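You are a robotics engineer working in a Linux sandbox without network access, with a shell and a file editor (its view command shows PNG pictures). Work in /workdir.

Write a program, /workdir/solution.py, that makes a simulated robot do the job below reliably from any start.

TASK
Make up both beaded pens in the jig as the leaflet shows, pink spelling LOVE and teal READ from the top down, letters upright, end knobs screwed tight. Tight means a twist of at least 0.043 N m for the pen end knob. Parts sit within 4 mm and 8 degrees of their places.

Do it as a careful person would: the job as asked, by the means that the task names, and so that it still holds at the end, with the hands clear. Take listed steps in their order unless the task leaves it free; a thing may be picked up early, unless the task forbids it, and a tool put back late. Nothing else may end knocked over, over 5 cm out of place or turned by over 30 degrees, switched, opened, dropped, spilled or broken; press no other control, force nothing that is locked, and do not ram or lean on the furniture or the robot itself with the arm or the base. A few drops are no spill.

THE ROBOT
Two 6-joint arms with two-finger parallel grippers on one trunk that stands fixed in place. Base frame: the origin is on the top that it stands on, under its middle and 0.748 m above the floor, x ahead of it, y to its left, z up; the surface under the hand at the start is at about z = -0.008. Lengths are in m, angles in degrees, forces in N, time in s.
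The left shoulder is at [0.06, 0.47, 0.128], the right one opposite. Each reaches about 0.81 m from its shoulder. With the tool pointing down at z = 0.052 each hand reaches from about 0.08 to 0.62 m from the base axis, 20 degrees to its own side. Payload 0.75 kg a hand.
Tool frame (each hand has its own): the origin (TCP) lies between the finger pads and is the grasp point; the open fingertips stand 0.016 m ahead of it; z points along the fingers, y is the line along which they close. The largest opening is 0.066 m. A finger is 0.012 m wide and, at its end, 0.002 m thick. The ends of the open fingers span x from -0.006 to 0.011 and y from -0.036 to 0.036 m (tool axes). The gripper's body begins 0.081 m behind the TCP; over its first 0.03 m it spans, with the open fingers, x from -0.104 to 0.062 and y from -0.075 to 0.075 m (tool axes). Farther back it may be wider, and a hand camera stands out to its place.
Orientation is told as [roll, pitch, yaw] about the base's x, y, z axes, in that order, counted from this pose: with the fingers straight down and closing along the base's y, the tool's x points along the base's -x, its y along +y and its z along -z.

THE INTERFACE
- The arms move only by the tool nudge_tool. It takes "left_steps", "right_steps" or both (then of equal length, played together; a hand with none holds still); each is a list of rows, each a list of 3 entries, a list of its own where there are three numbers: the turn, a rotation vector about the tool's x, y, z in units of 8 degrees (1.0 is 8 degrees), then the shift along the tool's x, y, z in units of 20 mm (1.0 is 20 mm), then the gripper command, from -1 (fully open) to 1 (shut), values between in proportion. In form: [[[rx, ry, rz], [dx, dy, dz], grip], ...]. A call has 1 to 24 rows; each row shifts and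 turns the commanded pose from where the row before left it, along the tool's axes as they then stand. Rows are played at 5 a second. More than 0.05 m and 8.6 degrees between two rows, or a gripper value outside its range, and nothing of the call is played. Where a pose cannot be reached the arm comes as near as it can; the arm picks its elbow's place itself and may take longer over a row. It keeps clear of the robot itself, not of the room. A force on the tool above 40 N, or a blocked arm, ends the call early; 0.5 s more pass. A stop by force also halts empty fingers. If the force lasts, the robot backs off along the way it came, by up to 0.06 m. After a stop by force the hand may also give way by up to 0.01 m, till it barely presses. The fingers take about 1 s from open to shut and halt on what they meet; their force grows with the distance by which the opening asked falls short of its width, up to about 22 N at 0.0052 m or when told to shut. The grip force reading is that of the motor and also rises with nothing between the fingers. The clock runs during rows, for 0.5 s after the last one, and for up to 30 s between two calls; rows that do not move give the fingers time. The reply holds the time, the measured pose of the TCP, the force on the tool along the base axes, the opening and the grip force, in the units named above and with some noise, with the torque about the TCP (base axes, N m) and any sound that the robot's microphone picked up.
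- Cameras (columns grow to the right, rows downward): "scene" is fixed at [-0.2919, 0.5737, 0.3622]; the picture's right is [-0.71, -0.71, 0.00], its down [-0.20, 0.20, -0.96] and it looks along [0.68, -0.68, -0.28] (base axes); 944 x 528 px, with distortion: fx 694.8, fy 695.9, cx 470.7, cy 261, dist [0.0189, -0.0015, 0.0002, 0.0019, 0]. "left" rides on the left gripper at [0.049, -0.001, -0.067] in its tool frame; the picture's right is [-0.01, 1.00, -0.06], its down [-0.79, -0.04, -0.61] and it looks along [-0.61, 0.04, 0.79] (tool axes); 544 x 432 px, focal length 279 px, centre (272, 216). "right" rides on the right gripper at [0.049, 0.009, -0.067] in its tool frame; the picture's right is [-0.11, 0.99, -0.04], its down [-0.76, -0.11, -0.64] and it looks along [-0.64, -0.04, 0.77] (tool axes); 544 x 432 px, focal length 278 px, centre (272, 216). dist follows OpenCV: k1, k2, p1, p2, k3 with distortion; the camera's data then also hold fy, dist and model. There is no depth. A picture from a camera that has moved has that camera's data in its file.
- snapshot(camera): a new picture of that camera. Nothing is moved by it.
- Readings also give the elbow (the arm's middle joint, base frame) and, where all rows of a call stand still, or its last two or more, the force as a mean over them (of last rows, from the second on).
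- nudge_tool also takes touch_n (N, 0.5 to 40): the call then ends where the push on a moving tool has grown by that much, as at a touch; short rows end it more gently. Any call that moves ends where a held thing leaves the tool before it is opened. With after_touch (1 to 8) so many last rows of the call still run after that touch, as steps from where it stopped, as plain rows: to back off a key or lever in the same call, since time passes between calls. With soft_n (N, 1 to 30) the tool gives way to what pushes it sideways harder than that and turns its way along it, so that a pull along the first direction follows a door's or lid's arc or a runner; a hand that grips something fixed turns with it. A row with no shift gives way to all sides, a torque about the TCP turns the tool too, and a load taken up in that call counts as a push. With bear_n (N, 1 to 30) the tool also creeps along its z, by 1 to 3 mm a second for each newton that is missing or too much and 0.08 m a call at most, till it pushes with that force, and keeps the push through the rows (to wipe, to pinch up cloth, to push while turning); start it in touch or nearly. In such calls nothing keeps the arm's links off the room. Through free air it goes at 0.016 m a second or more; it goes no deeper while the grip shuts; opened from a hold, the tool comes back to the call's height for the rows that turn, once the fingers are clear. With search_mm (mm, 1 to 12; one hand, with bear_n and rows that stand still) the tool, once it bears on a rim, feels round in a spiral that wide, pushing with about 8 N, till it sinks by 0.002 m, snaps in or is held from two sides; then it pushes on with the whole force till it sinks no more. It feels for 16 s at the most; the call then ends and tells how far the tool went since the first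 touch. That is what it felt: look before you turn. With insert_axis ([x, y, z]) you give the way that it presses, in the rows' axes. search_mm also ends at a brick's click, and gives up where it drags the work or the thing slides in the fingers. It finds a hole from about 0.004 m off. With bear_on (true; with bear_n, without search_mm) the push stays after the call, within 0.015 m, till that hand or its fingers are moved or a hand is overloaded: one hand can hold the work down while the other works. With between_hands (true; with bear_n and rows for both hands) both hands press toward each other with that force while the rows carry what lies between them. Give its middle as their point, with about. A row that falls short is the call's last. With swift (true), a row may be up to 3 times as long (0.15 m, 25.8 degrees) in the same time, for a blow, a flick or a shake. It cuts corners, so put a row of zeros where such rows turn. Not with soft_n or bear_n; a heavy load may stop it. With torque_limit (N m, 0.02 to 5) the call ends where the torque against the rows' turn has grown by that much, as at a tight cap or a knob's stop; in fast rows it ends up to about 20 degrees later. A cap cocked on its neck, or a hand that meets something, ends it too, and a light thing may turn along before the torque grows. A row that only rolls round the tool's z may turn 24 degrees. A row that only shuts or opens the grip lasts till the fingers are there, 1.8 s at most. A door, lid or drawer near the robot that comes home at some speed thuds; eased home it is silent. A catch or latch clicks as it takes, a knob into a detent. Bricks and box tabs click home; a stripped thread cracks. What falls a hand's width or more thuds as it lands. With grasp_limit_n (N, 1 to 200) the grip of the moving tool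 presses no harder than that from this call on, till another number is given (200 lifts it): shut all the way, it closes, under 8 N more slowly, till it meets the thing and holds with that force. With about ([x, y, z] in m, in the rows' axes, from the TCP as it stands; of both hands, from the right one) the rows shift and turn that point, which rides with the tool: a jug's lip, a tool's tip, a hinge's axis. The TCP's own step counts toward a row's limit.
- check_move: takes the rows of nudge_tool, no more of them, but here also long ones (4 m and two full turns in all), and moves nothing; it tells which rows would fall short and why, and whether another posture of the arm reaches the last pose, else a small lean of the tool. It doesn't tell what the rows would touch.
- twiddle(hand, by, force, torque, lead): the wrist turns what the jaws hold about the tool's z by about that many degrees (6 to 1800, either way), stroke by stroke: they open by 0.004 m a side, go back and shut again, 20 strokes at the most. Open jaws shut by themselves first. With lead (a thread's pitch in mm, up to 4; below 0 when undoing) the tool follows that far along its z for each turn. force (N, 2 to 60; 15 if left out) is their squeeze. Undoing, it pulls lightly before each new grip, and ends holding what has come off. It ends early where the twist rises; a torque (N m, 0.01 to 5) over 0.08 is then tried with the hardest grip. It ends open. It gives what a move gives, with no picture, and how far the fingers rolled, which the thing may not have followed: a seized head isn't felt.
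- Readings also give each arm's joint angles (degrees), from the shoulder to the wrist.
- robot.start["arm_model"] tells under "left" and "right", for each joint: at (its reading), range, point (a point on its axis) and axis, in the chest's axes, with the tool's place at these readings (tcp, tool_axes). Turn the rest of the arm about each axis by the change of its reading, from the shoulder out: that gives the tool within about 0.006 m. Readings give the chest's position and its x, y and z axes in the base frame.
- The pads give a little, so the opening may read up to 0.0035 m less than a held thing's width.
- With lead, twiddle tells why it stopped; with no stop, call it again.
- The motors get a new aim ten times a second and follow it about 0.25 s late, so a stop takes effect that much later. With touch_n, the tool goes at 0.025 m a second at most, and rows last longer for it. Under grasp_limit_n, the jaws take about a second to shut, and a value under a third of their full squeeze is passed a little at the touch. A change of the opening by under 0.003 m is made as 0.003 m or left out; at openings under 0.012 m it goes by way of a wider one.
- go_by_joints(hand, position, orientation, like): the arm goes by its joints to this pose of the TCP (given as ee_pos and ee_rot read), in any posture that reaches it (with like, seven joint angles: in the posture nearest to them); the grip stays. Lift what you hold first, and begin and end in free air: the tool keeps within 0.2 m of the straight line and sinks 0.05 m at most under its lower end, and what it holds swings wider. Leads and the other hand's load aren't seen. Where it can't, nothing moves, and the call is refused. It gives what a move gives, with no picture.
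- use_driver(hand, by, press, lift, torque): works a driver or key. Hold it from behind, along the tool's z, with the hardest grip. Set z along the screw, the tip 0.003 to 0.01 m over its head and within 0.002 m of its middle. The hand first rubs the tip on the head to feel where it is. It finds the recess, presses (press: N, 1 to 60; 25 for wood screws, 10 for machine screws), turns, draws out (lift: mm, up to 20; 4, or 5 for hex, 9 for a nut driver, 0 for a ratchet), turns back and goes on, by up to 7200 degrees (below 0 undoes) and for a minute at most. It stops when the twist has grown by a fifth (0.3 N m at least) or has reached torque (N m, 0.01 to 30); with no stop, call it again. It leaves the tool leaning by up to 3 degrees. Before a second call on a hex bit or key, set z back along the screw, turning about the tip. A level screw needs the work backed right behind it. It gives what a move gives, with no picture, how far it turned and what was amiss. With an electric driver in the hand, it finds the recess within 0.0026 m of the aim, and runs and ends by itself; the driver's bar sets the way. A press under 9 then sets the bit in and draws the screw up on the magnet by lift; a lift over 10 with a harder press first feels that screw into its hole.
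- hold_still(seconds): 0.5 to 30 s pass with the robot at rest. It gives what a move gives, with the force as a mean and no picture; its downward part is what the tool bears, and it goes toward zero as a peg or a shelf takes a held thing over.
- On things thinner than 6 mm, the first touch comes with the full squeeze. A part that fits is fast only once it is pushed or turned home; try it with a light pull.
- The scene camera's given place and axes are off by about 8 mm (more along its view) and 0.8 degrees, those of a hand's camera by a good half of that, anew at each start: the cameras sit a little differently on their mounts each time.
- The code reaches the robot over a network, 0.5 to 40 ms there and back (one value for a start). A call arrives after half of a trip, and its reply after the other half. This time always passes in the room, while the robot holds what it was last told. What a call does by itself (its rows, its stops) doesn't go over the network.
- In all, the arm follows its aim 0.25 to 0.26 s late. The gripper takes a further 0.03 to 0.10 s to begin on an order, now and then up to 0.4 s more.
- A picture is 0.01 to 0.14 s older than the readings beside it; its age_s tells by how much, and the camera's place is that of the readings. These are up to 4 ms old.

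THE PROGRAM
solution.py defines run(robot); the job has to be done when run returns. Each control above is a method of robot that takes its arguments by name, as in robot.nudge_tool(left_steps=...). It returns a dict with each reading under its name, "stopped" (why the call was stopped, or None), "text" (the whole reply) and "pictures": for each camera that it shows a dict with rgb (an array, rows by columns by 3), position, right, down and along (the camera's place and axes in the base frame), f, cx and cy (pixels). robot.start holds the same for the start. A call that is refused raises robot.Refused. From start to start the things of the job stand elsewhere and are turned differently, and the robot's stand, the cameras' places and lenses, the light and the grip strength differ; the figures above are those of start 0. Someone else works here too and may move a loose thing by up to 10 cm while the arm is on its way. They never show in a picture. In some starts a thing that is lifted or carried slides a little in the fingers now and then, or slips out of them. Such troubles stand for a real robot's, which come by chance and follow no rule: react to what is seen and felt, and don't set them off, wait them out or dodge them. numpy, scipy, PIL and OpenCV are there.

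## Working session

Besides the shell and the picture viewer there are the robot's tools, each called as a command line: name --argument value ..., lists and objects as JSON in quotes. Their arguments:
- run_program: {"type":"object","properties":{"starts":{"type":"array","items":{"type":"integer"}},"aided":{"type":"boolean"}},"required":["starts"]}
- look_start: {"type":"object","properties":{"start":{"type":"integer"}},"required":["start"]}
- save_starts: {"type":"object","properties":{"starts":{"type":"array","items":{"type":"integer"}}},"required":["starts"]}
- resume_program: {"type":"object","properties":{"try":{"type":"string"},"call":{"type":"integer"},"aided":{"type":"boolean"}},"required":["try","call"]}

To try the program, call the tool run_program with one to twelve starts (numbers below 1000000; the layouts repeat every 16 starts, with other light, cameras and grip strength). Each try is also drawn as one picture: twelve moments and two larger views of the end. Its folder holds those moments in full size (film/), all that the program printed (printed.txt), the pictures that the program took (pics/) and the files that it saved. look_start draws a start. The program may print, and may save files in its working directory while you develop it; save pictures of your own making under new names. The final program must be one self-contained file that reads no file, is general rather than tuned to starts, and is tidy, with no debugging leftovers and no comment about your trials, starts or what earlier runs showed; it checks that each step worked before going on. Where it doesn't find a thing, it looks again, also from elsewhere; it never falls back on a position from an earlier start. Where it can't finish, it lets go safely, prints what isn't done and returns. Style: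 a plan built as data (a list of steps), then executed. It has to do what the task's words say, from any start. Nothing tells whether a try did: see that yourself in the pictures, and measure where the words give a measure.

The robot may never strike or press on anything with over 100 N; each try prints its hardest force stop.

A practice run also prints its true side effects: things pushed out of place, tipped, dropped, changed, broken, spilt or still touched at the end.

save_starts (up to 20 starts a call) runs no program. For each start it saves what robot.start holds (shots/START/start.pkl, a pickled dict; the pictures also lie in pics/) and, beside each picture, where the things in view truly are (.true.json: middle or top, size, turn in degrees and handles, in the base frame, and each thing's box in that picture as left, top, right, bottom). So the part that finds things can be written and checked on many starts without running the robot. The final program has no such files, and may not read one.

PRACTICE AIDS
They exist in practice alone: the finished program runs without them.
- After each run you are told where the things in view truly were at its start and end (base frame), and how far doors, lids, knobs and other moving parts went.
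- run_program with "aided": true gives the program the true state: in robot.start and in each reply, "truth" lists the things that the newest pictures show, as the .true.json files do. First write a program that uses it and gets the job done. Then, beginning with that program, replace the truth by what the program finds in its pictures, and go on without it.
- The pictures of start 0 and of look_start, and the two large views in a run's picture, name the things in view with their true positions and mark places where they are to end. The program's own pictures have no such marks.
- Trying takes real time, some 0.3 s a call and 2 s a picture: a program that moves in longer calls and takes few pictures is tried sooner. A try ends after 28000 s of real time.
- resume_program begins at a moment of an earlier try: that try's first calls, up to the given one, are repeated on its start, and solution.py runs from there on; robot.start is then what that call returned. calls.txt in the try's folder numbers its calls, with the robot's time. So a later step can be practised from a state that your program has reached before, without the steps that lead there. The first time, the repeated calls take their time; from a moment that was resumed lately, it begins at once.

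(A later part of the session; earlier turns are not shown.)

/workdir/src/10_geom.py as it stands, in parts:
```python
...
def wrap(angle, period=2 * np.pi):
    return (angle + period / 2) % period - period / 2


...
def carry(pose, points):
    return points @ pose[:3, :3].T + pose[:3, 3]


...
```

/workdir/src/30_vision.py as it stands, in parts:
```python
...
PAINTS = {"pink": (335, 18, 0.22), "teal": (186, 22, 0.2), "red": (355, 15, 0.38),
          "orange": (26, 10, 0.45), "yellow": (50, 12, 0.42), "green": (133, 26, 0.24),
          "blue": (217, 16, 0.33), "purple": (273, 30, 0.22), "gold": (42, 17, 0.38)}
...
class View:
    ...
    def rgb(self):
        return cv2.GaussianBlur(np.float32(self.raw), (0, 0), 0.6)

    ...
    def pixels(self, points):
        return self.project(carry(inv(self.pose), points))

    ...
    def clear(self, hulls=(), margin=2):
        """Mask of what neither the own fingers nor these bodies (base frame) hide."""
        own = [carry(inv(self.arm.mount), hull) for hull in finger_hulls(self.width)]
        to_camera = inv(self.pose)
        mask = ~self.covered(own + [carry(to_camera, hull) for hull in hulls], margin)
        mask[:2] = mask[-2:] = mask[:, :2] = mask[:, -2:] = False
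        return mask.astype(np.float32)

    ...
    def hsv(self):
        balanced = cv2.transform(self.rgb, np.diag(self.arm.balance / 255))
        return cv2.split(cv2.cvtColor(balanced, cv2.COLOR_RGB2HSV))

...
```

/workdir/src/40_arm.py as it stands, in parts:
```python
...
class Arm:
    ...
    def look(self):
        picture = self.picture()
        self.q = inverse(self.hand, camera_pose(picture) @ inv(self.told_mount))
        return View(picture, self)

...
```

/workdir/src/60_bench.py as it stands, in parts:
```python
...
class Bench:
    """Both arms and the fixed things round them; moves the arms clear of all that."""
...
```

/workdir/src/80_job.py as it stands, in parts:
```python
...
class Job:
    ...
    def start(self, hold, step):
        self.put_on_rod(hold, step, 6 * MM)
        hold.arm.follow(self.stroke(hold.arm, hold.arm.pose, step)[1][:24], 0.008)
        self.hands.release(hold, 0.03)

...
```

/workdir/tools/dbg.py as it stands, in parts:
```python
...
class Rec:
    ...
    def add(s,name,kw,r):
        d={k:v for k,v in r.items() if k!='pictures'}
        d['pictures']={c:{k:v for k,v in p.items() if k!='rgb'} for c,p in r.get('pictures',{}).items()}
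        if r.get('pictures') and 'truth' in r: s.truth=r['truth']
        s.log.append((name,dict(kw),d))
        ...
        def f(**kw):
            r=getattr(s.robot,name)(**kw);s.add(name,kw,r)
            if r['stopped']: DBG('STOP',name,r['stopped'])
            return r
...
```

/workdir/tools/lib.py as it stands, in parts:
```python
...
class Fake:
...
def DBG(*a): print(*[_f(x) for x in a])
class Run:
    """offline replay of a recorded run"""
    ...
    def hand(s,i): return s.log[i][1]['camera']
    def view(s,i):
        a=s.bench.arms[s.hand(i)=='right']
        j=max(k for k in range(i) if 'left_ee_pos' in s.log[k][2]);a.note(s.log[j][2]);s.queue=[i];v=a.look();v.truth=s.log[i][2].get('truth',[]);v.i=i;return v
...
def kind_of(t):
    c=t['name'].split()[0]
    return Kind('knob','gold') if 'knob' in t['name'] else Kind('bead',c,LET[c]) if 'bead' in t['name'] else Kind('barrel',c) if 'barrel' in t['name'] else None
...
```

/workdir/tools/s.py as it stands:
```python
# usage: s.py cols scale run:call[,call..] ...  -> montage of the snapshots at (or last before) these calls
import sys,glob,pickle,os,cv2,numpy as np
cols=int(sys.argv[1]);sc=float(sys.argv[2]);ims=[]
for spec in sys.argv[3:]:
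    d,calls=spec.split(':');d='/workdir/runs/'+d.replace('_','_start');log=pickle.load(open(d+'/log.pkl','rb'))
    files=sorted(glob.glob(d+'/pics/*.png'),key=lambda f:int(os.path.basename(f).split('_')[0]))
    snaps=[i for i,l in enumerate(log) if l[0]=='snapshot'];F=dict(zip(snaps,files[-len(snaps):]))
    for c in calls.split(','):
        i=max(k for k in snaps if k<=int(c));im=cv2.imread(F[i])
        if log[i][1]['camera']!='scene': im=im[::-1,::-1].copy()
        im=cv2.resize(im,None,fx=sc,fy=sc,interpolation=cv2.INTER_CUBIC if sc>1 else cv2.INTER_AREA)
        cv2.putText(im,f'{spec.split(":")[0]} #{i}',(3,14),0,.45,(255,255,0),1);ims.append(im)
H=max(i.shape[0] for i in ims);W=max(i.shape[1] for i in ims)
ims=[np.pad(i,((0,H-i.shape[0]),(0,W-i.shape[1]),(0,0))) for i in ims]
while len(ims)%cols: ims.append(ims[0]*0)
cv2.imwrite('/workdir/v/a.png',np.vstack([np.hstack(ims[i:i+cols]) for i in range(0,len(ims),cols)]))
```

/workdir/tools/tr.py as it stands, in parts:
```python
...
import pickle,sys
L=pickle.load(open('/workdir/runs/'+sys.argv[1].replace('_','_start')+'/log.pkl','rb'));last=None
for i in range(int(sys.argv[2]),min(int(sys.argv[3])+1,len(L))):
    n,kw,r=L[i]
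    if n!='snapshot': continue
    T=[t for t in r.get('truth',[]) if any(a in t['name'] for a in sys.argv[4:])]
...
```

View /workdir/v/a.png

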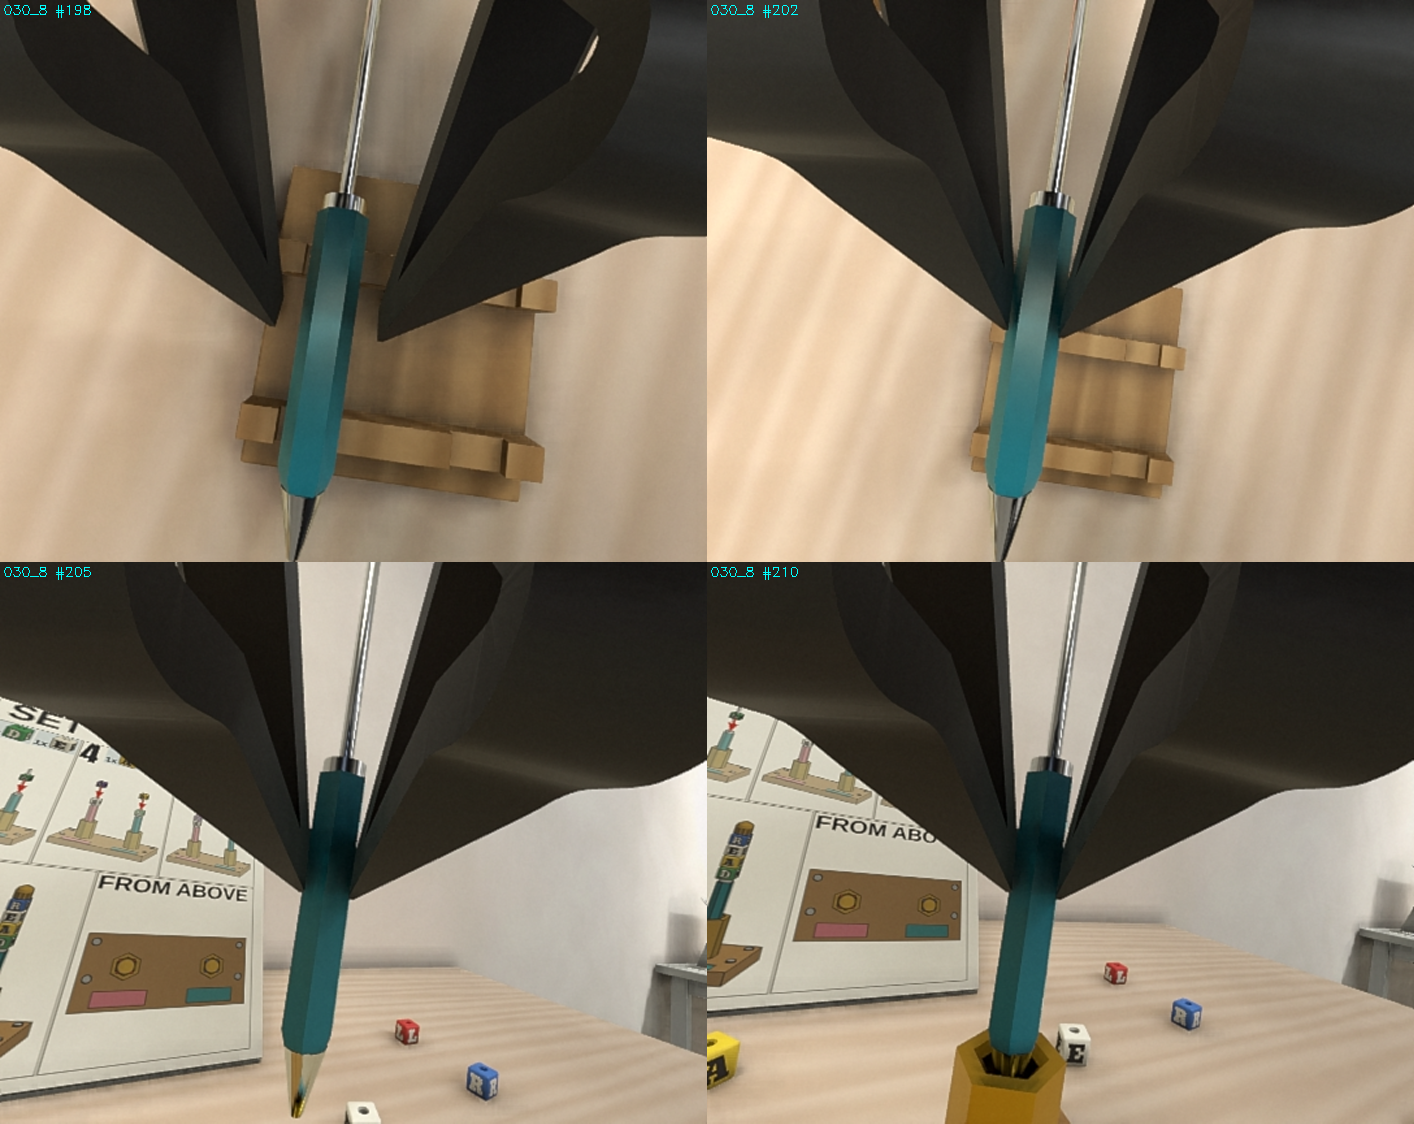

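```bash
cd /workdir && cat > tools/fin.py <<'E'
# fin.py 030_7 ... : last truth of each part relative to the jig (aided runs)
import pickle,sys,numpy as np
for d in sys.argv[1:]:
    L=pickle.load(open('/workdir/runs/'+d.replace('_','_start')+'/log.pkl','rb'));seen={}
    for i,(n,kw,r) in enumerate(L):
        if n=='snapshot':
            for t in r.get('truth',[]): seen[t['name']]=(i,t)
    jig=[t for _,t in seen.values() if 'jig' in t['name']][0]
    print(d,len(L),'jig',jig['yaw'],' | '.join(f"{t['name'][:6]} {(t['yaw']-jig['yaw']+45)%90-45:.0f} @{i}" for i,t in sorted(seen.values(),key=lambda x:(x[1]['centre'][1]>jig['centre'][1],x[1]['centre'][2])) if 'bead' in t['name']))
E
python tools/fin.py 030_4 030_7 030_8 030_11 030_14 029_1; tail -5 runs/030_start7/calls.txt | cut -c1-200; grep STEP runs/030_start7/dbg.txt | tail -5; cat exp/e11.py
```

```text
1472 2039.4 s nudge_tool
1473 2042.6 s nudge_tool
1474 2044.3 s nudge_tool
1475 2049.8 s nudge_tool
1476 2052.8 s nudge_tool
#676 STEP 19 thread the blue R bead (teal pen)
#739 STEP 20 start the gold knob (pink pen)
#790 STEP 21 tighten the gold knob (pink pen)
#1052 STEP 22 start the gold knob (teal pen)
#1115 STEP 23 tighten the gold knob (teal pen)
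def run(robot):
    b,tb,st=restore(robot,'024_start4');a=b.arms[1]
    tips=b.socket('teal',.167)
    def at(q5): 
        p=hand_pose(tips,a.bearing(tips)-q5);return p
    def tr():
        k=[t for t in TR('knob') if t['centre'][2]>.1];p=TR('teal');bl=TR('blue')
        return [(t['centre'],t['yaw'],t['tilt']) for t in k],[t['yaw'] for t in p+bl]
    DBG(tips,carry(a.pose,TIPS))
    for lim in (10,15,200,200):
        a.grip(.024)
        a.send([np.r_[0,0,(-100*DEG-a.q[5])/14,0,0,0]]*14)
        a.settle(at(-100*DEG),1*MM,1*MM);DBG('open',tr());a.grip(0,grasp_limit_n=lim);DBG(lim,a.width*1000,a.reply['right_gripper_force'])
        tq=[];ys=[]
        for i in range(12):
            a.follow([a.joints_for(at((-90+10*i)*DEG))]);tq.append(a.reply['right_wrist_torque'][2])
            extra=[k for k in a.reply if not k.startswith(('left','right','chest')) and k not in('stopped','text','clock','truth','pictures')]
            if extra: DBG([(k,a.reply[k]) for k in extra])
            if i%2: a.look();ys.append((tr()[0][0][1]-tr()[1][0],(carry(a.pose,TIPS)-tips)/MM))
        DBG(np.mean(tq),tq,a.force,a.width,a.reply['right_gripper_force'],tr());DBG(ys)
        DBG('rest',[robot.hold_still(seconds=.5)['right_wrist_torque'][2] for _ in range(10)])
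        for tl in (.04,.07,.1):
            r=robot.nudge_tool(right_steps=[[[0,0,.5],[0,0,0],1]]*6,torque_limit=tl);a.note(r);DBG(tl,r['right_wrist_torque'][2])
    a.grip(.024);a.look();DBG(tr())
    DBG('free',[robot.hold_still(seconds=.5)['right_wrist_torque'][2] for _ in range(10)])
    DBG('free',[robot.hold_still(seconds=3)['right_wrist_torque'][2] for _ in range(6)])Traceback (most recent call last):
  File "/workdir/tools/fin.py", line 8, in <module>
    jig=[t for _,t in seen.values() if 'jig' in t['name']][0]
        ~~~~~~~~~~~~~~~~~~~~~~~~~~~~~~~~~~~~~~~~~~~~~~~~~~^^^
IndexError: list index out of range
```

```bash
cd /workdir && python - <<'E'
import pickle
L=pickle.load(open('runs/030_start7/log.pkl','rb'));seen={}
for i,(n,kw,r) in enumerate(L):
    if n=='snapshot':
        for t in r.get('truth',[]): seen[t['name']]=(i,t)
for i,t in seen.values(): print(i,t['name'],t.get('centre'),t.get('yaw'),t.get('tilt'))
E
ls runs/030_start7 | head -50 | tr '\n' ' '; tail -5 runs/030_start7/printed.txt
```

```text
1410 pink pen barrel [0.346, 0.061, 0.081] -91.0 0
1410 white letter bead [0.346, 0.061, 0.098] -14.0 0
1357 purple letter bead [0.346, 0.061, 0.113] 155.0 0
1410 orange letter bead [0.346, 0.061, 0.128] -9.0 0
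1410 red letter bead [0.346, 0.061, 0.142] -107.0 0
1410 teal pen barrel [0.353, -0.02, 0.081] -29.0 0
1410 green letter bead [0.353, -0.02, 0.098] 88.0 0
1410 yellow letter bead [0.352, -0.02, 0.113] -3.0 0
1410 blue letter bead [0.352, -0.02, 0.142] -2.0 0
1410 pen end knob [0.353, -0.02, 0.159] 28.0 0
1410 pen rest [0.344, 0.205, -0.001] -76.0 0
1410 leaflet [0.612, 0.088, 0.132] -82.0 0
1071 flower type block [0.245, 0.415, 0.003] -77.0 0
1410 letter i type block [0.184, 0.46, 0.002] -41.0 0
1410 letter l type block [0.188, 0.542, 0.003] -103.0 0
1410 letter s type block [0.254, 0.541, 0.003] -127.0 0
1071 letter b type block [0.318, 0.491, 0.003] -86.0 0
393 letter e type block [0.385, 0.541, 0.003] -73.0 0
calls.txt dbg.txt film film.png log.pkl pics printed.txt s0.pkl s1.pkl s10.pkl s11.pkl s12.pkl s13.pkl s14.pkl s15.pkl s16.pkl s17.pkl s18.pkl s19.pkl s2.pkl s20.pkl s21.pkl s22.pkl s23.pkl s3.pkl s4.pkl s5.pkl s6.pkl s7.pkl s8.pkl s9.pkl solution.py 
```

```bash
cd /workdir && cp -r src old/src_030 && python tools/s.py 3 0.8 030_8:139,154,178,180,182,136 && python - <<'E'
import pickle,glob,numpy as np
F=[]
for d in sorted(glob.glob('runs/030_*')+glob.glob('runs/029_start1')):
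    L=pickle.load(open(d+'/log.pkl','rb'));f=[]
    for i,(n,kw,r) in enumerate(L[:-1]):
        if n=='nudge_tool' and L[i+1][0]=='snapshot':
            h='left' if 'left_steps' in kw else 'right';f.append((r[h+'_ft_force'][2],i))
    print(d,len(f),sorted(f)[-6:],sorted(f)[:2])
E
```

```text
runs/029_start1 529 [(2.5, 528), (2.6, 715), (2.8, 702), (4.3, 366), (5.8, 1528), (6.5, 1288)] [(-3.0, 288), (-2.9, 155)]
runs/030_start0 139 [(2.1, 148), (2.1, 264), (2.2, 83), (2.2, 198), (2.2, 238), (2.2, 260)] [(-2.9, 254), (-2.6, 317)]
runs/030_start11 366 [(2.1, 721), (2.2, 507), (2.2, 702), (2.4, 233), (4.6, 1311), (5.6, 830)] [(-2.9, 497), (-2.7, 756)]
runs/030_start14 395 [(2.2, 1215), (2.3, 352), (2.5, 1236), (2.7, 580), (5.6, 1261), (6.1, 964)] [(-2.9, 791), (-2.5, 21)]
runs/030_start3 466 [(7.0, 178), (7.2, 276), (8.4, 180), (12.3, 184), (12.7, 182), (13.1, 186)] [(-3.1, 1006), (-2.9, 884)]
runs/030_start4 356 [(2.3, 690), (2.4, 576), (2.6, 350), (6.6, 811), (7.2, 1132), (8.2, 834)] [(-2.9, 537), (-2.6, 313)]
runs/030_start5 471 [(2.3, 1013), (2.3, 1193), (2.4, 823), (2.5, 104), (2.5, 252), (2.6, 23)] [(-3.2, 943), (-2.9, 849)]
runs/030_start7 353 [(2.0, 199), (2.0, 275), (2.1, 677), (2.7, 682), (5.8, 783), (5.8, 1108)] [(-3.3, 19), (-3.0, 1162)]
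runs/030_start8 406 [(2.1, 775), (2.2, 520), (2.2, 688), (2.9, 1177), (4.6, 1212), (8.3, 886)] [(-2.9, 385), (-2.7, 452)]
```

View /workdir/v/a.png

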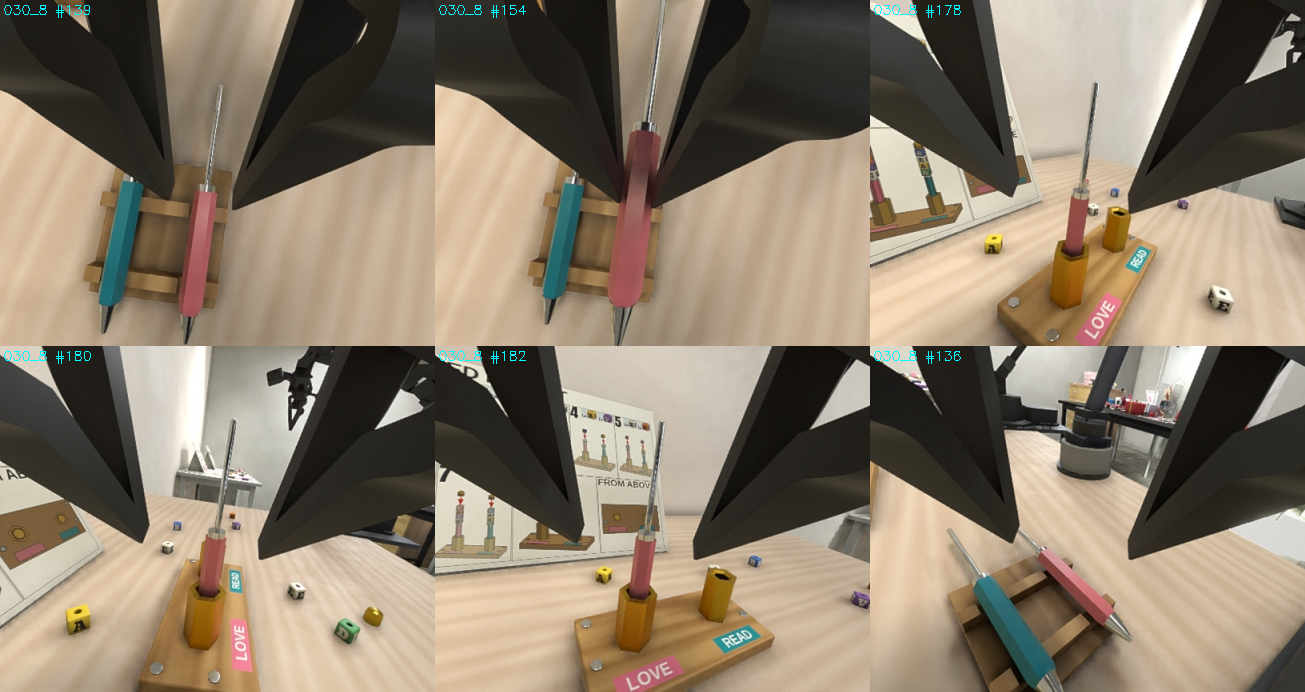

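save_starts --starts '[900000,900001,900002,900003,900004,900005,900006,900007,900008,900009,900010,900011,900012,900013,900014,900015,900016,900017,900018,900019]'

```text
shots/900000: start.pkl, pics/000_scene.true.json, pics/000_right.true.json, pics/000_left.true.json
shots/900001: start.pkl, pics/000_scene.true.json, pics/000_right.true.json, pics/000_left.true.json
shots/900002: start.pkl, pics/000_scene.true.json, pics/000_right.true.json, pics/000_left.true.json
shots/900003: start.pkl, pics/000_scene.true.json, pics/000_right.true.json, pics/000_left.true.json
shots/900004: start.pkl, pics/000_scene.true.json, pics/000_right.true.json, pics/000_left.true.json
shots/900005: start.pkl, pics/000_scene.true.json, pics/000_right.true.json, pics/000_left.true.json
shots/900006: start.pkl, pics/000_scene.true.json, pics/000_right.true.json, pics/000_left.true.json
shots/900007: start.pkl, pics/000_scene.true.json, pics/000_right.true.json, pics/000_left.true.json
shots/900008: start.pkl, pics/000_scene.true.json, pics/000_right.true.json, pics/000_left.true.json
shots/900009: start.pkl, pics/000_scene.true.json, pics/000_right.true.json, pics/000_left.true.json
shots/900010: start.pkl, pics/000_scene.true.json, pics/000_right.true.json, pics/000_left.true.json
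shots/900011: start.pkl, pics/000_scene.true.json, pics/000_right.true.json, pics/000_left.true.json
shots/900012: start.pkl, pics/000_scene.true.json, pics/000_right.true.json, pics/000_left.true.json
shots/900013: start.pkl, pics/000_scene.true.json, pics/000_right.true.json, pics/000_left.true.json
shots/900014: start.pkl, pics/000_scene.true.json, pics/000_right.true.json, pics/000_left.true.json
shots/900015: start.pkl, pics/000_scene.true.json, pics/000_right.true.json, pics/000_left.true.json
shots/900016: start.pkl, pics/000_scene.true.json, pics/000_right.true.json, pics/000_left.true.json
shots/900017: start.pkl, pics/000_scene.true.json, pics/000_right.true.json, pics/000_left.true.json
shots/900018: start.pkl, pics/000_scene.true.json, pics/000_right.true.json, pics/000_left.true.json
shots/900019: start.pkl, pics/000_scene.true.json, pics/000_right.true.json, pics/000_left.true.json
```

```bash
cd /workdir && ls shots | tr '\n' ' '; ls shots/3 shots/3/pics; head -c 600 shots/3/pics/*left*.true.json
```

```text
0 1 10 11 12 13 14 15 2 3 4 5 6 7 8 9 900000 900001 900002 900003 900004 900005 900006 900007 900008 900009 900010 900011 900012 900013 900014 900015 900016 900017 900018 900019 shots/3:
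pics
start.pkl

shots/3/pics:
000_left.json
000_left.png
000_left.true.json
000_right.json
000_right.png
000_right.true.json
000_scene.json
000_scene.png
000_scene.true.json
{"time_s": 0.0, "things": [{"name": "pink pen barrel", "centre": [0.251, 0.244, 0.012], "size": [0.012, 0.014, 0.155], "yaw": 82.0, "tilt": 90, "foot_top_z": [0.006, 0.018], "box": [370, 0, 456, 58]}, {"name": "white letter bead", "centre": [0.322, -0.133, 0.001], "size": [0.015, 0.015, 0.015], "yaw": -158.0, "tilt": 0, "foot_top_z": [-0.006, 0.009]}, {"name": "purple letter bead", "centre": [0.361, 0.133, 0.001], "size": [0.015, 0.015, 0.015], "yaw": -132.0, "tilt": 0, "foot_top_z": [-0.006, 0.009], "box": [247, 125, 266, 147]}, {"name": "orange letter bead", "centre": [0.422, -0.179, 0.001],
```

```bash
cd /workdir && cat > tools/hue.py <<'E'
exec(open('/workdir/tools/lib.py').read())
import json,collections
res=collections.defaultdict(list)
for d in sorted(glob.glob('shots/*')):
    st=pickle.load(open(d+'/start.pkl','rb'));b=Bench(Fake([st]))
    for a in b.arms:
        v=a.look();grey=np.median(v.rgb[cv2.erode(1-v.clear(),np.ones((41,41)))>0],0);a.balance=grey.mean()/grey
        H,S,V=v.hsv();cl=v.clear(margin=10)
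        res['table'].append((np.median(H[cl>0]),np.median(S[cl>0]),d[6:]+a.hand[0]))
        for t in json.load(open(f'{d}/pics/000_{a.hand}.true.json'))['things']:
            k=kind_of(t)
            if not k or 'box' not in t or k.paint=='white': continue
            l,tp,r,bt=t['box'];sl=np.s_[tp:bt+1,l:r+1];m,tol,least=PAINTS[k.paint]
            dh=wrap(H[sl]-m,360);ok=(abs(dh)<(38 if k.paint in('pink','teal','green','blue','purple') else 22))&(S[sl]>max(least,.3 if k.paint=='pink' else 0))&(V[sl]>.3)&(cl[sl]>0)
            if ok.sum()>(300 if k.form=='barrel' else 70): res[k.paint].append((m+np.median(dh[ok]),np.median(S[sl][ok]),d[6:]+a.hand[0]))
for k,r in res.items():
    h=np.array([x[0] for x in r]);s=np.array([x[1] for x in r])
    DBG(k,len(r),PAINTS.get(k),'hue',np.round(np.percentile(h,[0,5,25,50,75,95,100])),'sat',np.round(np.percentile(s,[0,5,50,100]),2),r[h.argmin()][2],r[h.argmax()][2])
E
python tools/hue.py
```

```text
table 72 None hue [19. 26. 37. 54. 75. 282. 294.] sat [0.03 0.04 0.12 0.25] 900000l 14l
purple 32 (273 30 0.22) hue [255. 257. 260. 262. 264. 270. 274.] sat [0.37 0.38 0.43 0.51] 900016r 900004r
yellow 35 (50 12 0.42) hue [45. 45. 48. 50. 51. 54. 56.] sat [0.49 0.54 0.62 0.72] 900002r 14r
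gold 39 (42 17 0.38) hue [35. 37. 40. 42. 44. 47. 47.] sat [0.58 0.62 0.72 0.86] 900003r 0l
orange 41 (26 10 0.45) hue [20. 23. 25. 27. 28. 31. 32.] sat [0.49 0.56 0.65 0.75] 900014l 900006l
green 25 (133 26 0.24) hue [119. 121. 127. 131. 135. 139. 142.] sat [0.35 0.36 0.4 0.47] 900004r 900016r
red 28 (355 15 0.38) hue [346. 348. 352. 355. 359. 362. 364.] sat [0.5 0.51 0.58 0.63] 11r 3r
pink 16 (335 18 0.22) hue [325. 326. 333. 334. 341. 343. 346.] sat [0.39 0.39 0.43 0.47] 14l 15l
teal 19 (186 22 0.2) hue [170. 172. 179. 182. 186. 190. 190.] sat [0.61 0.61 0.66 0.74] 15l 11l
blue 31 (217 16 0.33) hue [214. 216. 218. 219. 221. 222. 225.] sat [0.49 0.51 0.58 0.68] 4l 14r
```

```bash
cd /workdir && cat > tools/hue2.py <<'E'
exec(open('/workdir/tools/lib.py').read())
import collections
res=collections.defaultdict(list)
done=set()
for d in sorted(glob.glob('runs/0*_start*'))[::-1]:
    s=d.split('start')[1]
    stn='s0.pkl' if os.path.exists(d+'/s0.pkl') else 'state.pkl'
    if s in done or not os.path.exists(d+'/log.pkl') or not os.path.exists(d+'/'+stn): continue
    try: R=Run(d,stn)
    except Exception as e: continue
    if len(R.snaps)<35: continue
    done.add(s);per=collections.defaultdict(list)
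    for i in R.snaps[2:75]:
        try: v=R.view(i)
        except Exception: continue
        H,S,V=v.hsv();cl=v.clear(margin=6)
        for t in v.truth:
            k=kind_of(t)
            if not k or k.paint=='white': continue
            c=np.array(t['centre']);z=carry(inv(v.pose),c)[2]
            if not .05<z<.32: continue
            p=v.pixels(c).astype(int);r=int(278/z*(.06 if k.form=='barrel' else .008));sl=np.s_[max(p[1]-r,0):max(p[1]+r,0),max(p[0]-r,0):max(p[0]+r,0)]
            m,tol,least=PAINTS[k.paint]
            dh=wrap(H[sl]-m,360);ok=(abs(dh)<(35 if k.paint in('pink','teal','green','blue','purple') else 22))&(S[sl]>max(least,.33 if k.paint=='pink' else 0))&(V[sl]>.25)&(cl[sl]>0)
            if ok.sum()>(500 if k.form=='barrel' else 70): per[k.paint,v.arm.hand[0]].append((m+np.median(dh[ok]),np.median(S[sl][ok])))
    for (k,h),r in per.items(): res[k].append((*np.median(r,0),s+h))
    DBG(d[5:],*[a.balance for a in R.bench.arms])
for k,r in res.items():
    h=np.array([x[0] for x in r]);s=np.array([x[1] for x in r])
    DBG(k,len(r),PAINTS.get(k),'hue',np.round(np.percentile(h,[0,5,25,50,75,95,100])),'sat',np.round(np.percentile(s,[0,5,50,100]),2),r[h.argmin()][2],r[h.argmax()][2])
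E
python tools/hue2.py
```

```text
030_start8 [0.939 0.977 1.097] [0.991 0.952 1.063]
030_start7 [0.987 0.999 1.015] [0.922 1.004 1.088]
030_start5 [0.898 1.044 1.077] [1.005 0.938 1.065]
030_start4 [0.897 1.001 1.128] [0.885 1.009 1.137]
030_start3 [0.953 1.003 1.049] [0.956 0.981 1.071]
030_start14 [0.87 0.992 1.187] [0.781 0.984 1.422]
030_start11 [0.846 0.973 1.267] [0.84 1.021 1.206]
030_start0 [0.884 0.986 1.169] [0.868 1.004 1.175]
029_start2 [0.912 1.033 1.07] [0.946 1.008 1.052]
029_start1 [0.922 0.986 1.11] [0.873 1.011 1.154]
011_start6 [0.926 1.005 1.081] [0.947 0.966 1.1]
011_start13 [0.921 1.012 1.08] [0.938 1.022 1.047]
011_start10 [0.936 0.972 1.108] [0.917 1.003 1.096]
pink 21 (335 18 0.22) hue [322. 327. 337. 340. 345. 353. 353.] sat [0.39 0.41 0.45 0.51] 14r 8l
green 24 (133 26 0.24) hue [120. 121. 126. 130. 135. 140. 151.] sat [0.36 0.37 0.4 0.49] 2l 14r
purple 25 (273 30 0.22) hue [254. 257. 261. 263. 265. 270. 271.] sat [0.37 0.38 0.42 0.53] 14r 8l
orange 25 (26 10 0.45) hue [22. 22. 24. 25. 28. 29. 32.] sat [0.59 0.6 0.67 0.75] 2l 14r
teal 22 (186 22 0.2) hue [172. 174. 180. 184. 189. 193. 194.] sat [0.49 0.5 0.64 0.78] 13l 14r
yellow 21 (50 12 0.42) hue [44. 44. 47. 48. 50. 51. 56.] sat [0.59 0.6 0.65 0.74] 11r 14r
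gold 25 (42 17 0.38) hue [37. 38. 40. 42. 43. 45. 46.] sat [0.69 0.69 0.76 0.84] 3l 14r
red 21 (355 15 0.38) hue [348. 350. 353. 356. 360. 363. 364.] sat [0.54 0.56 0.6 0.66] 11r 3r
blue 24 (217 16 0.33) hue [215. 216. 217. 219. 220. 221. 225.] sat [0.52 0.54 0.57 0.68] 4l 14r
```

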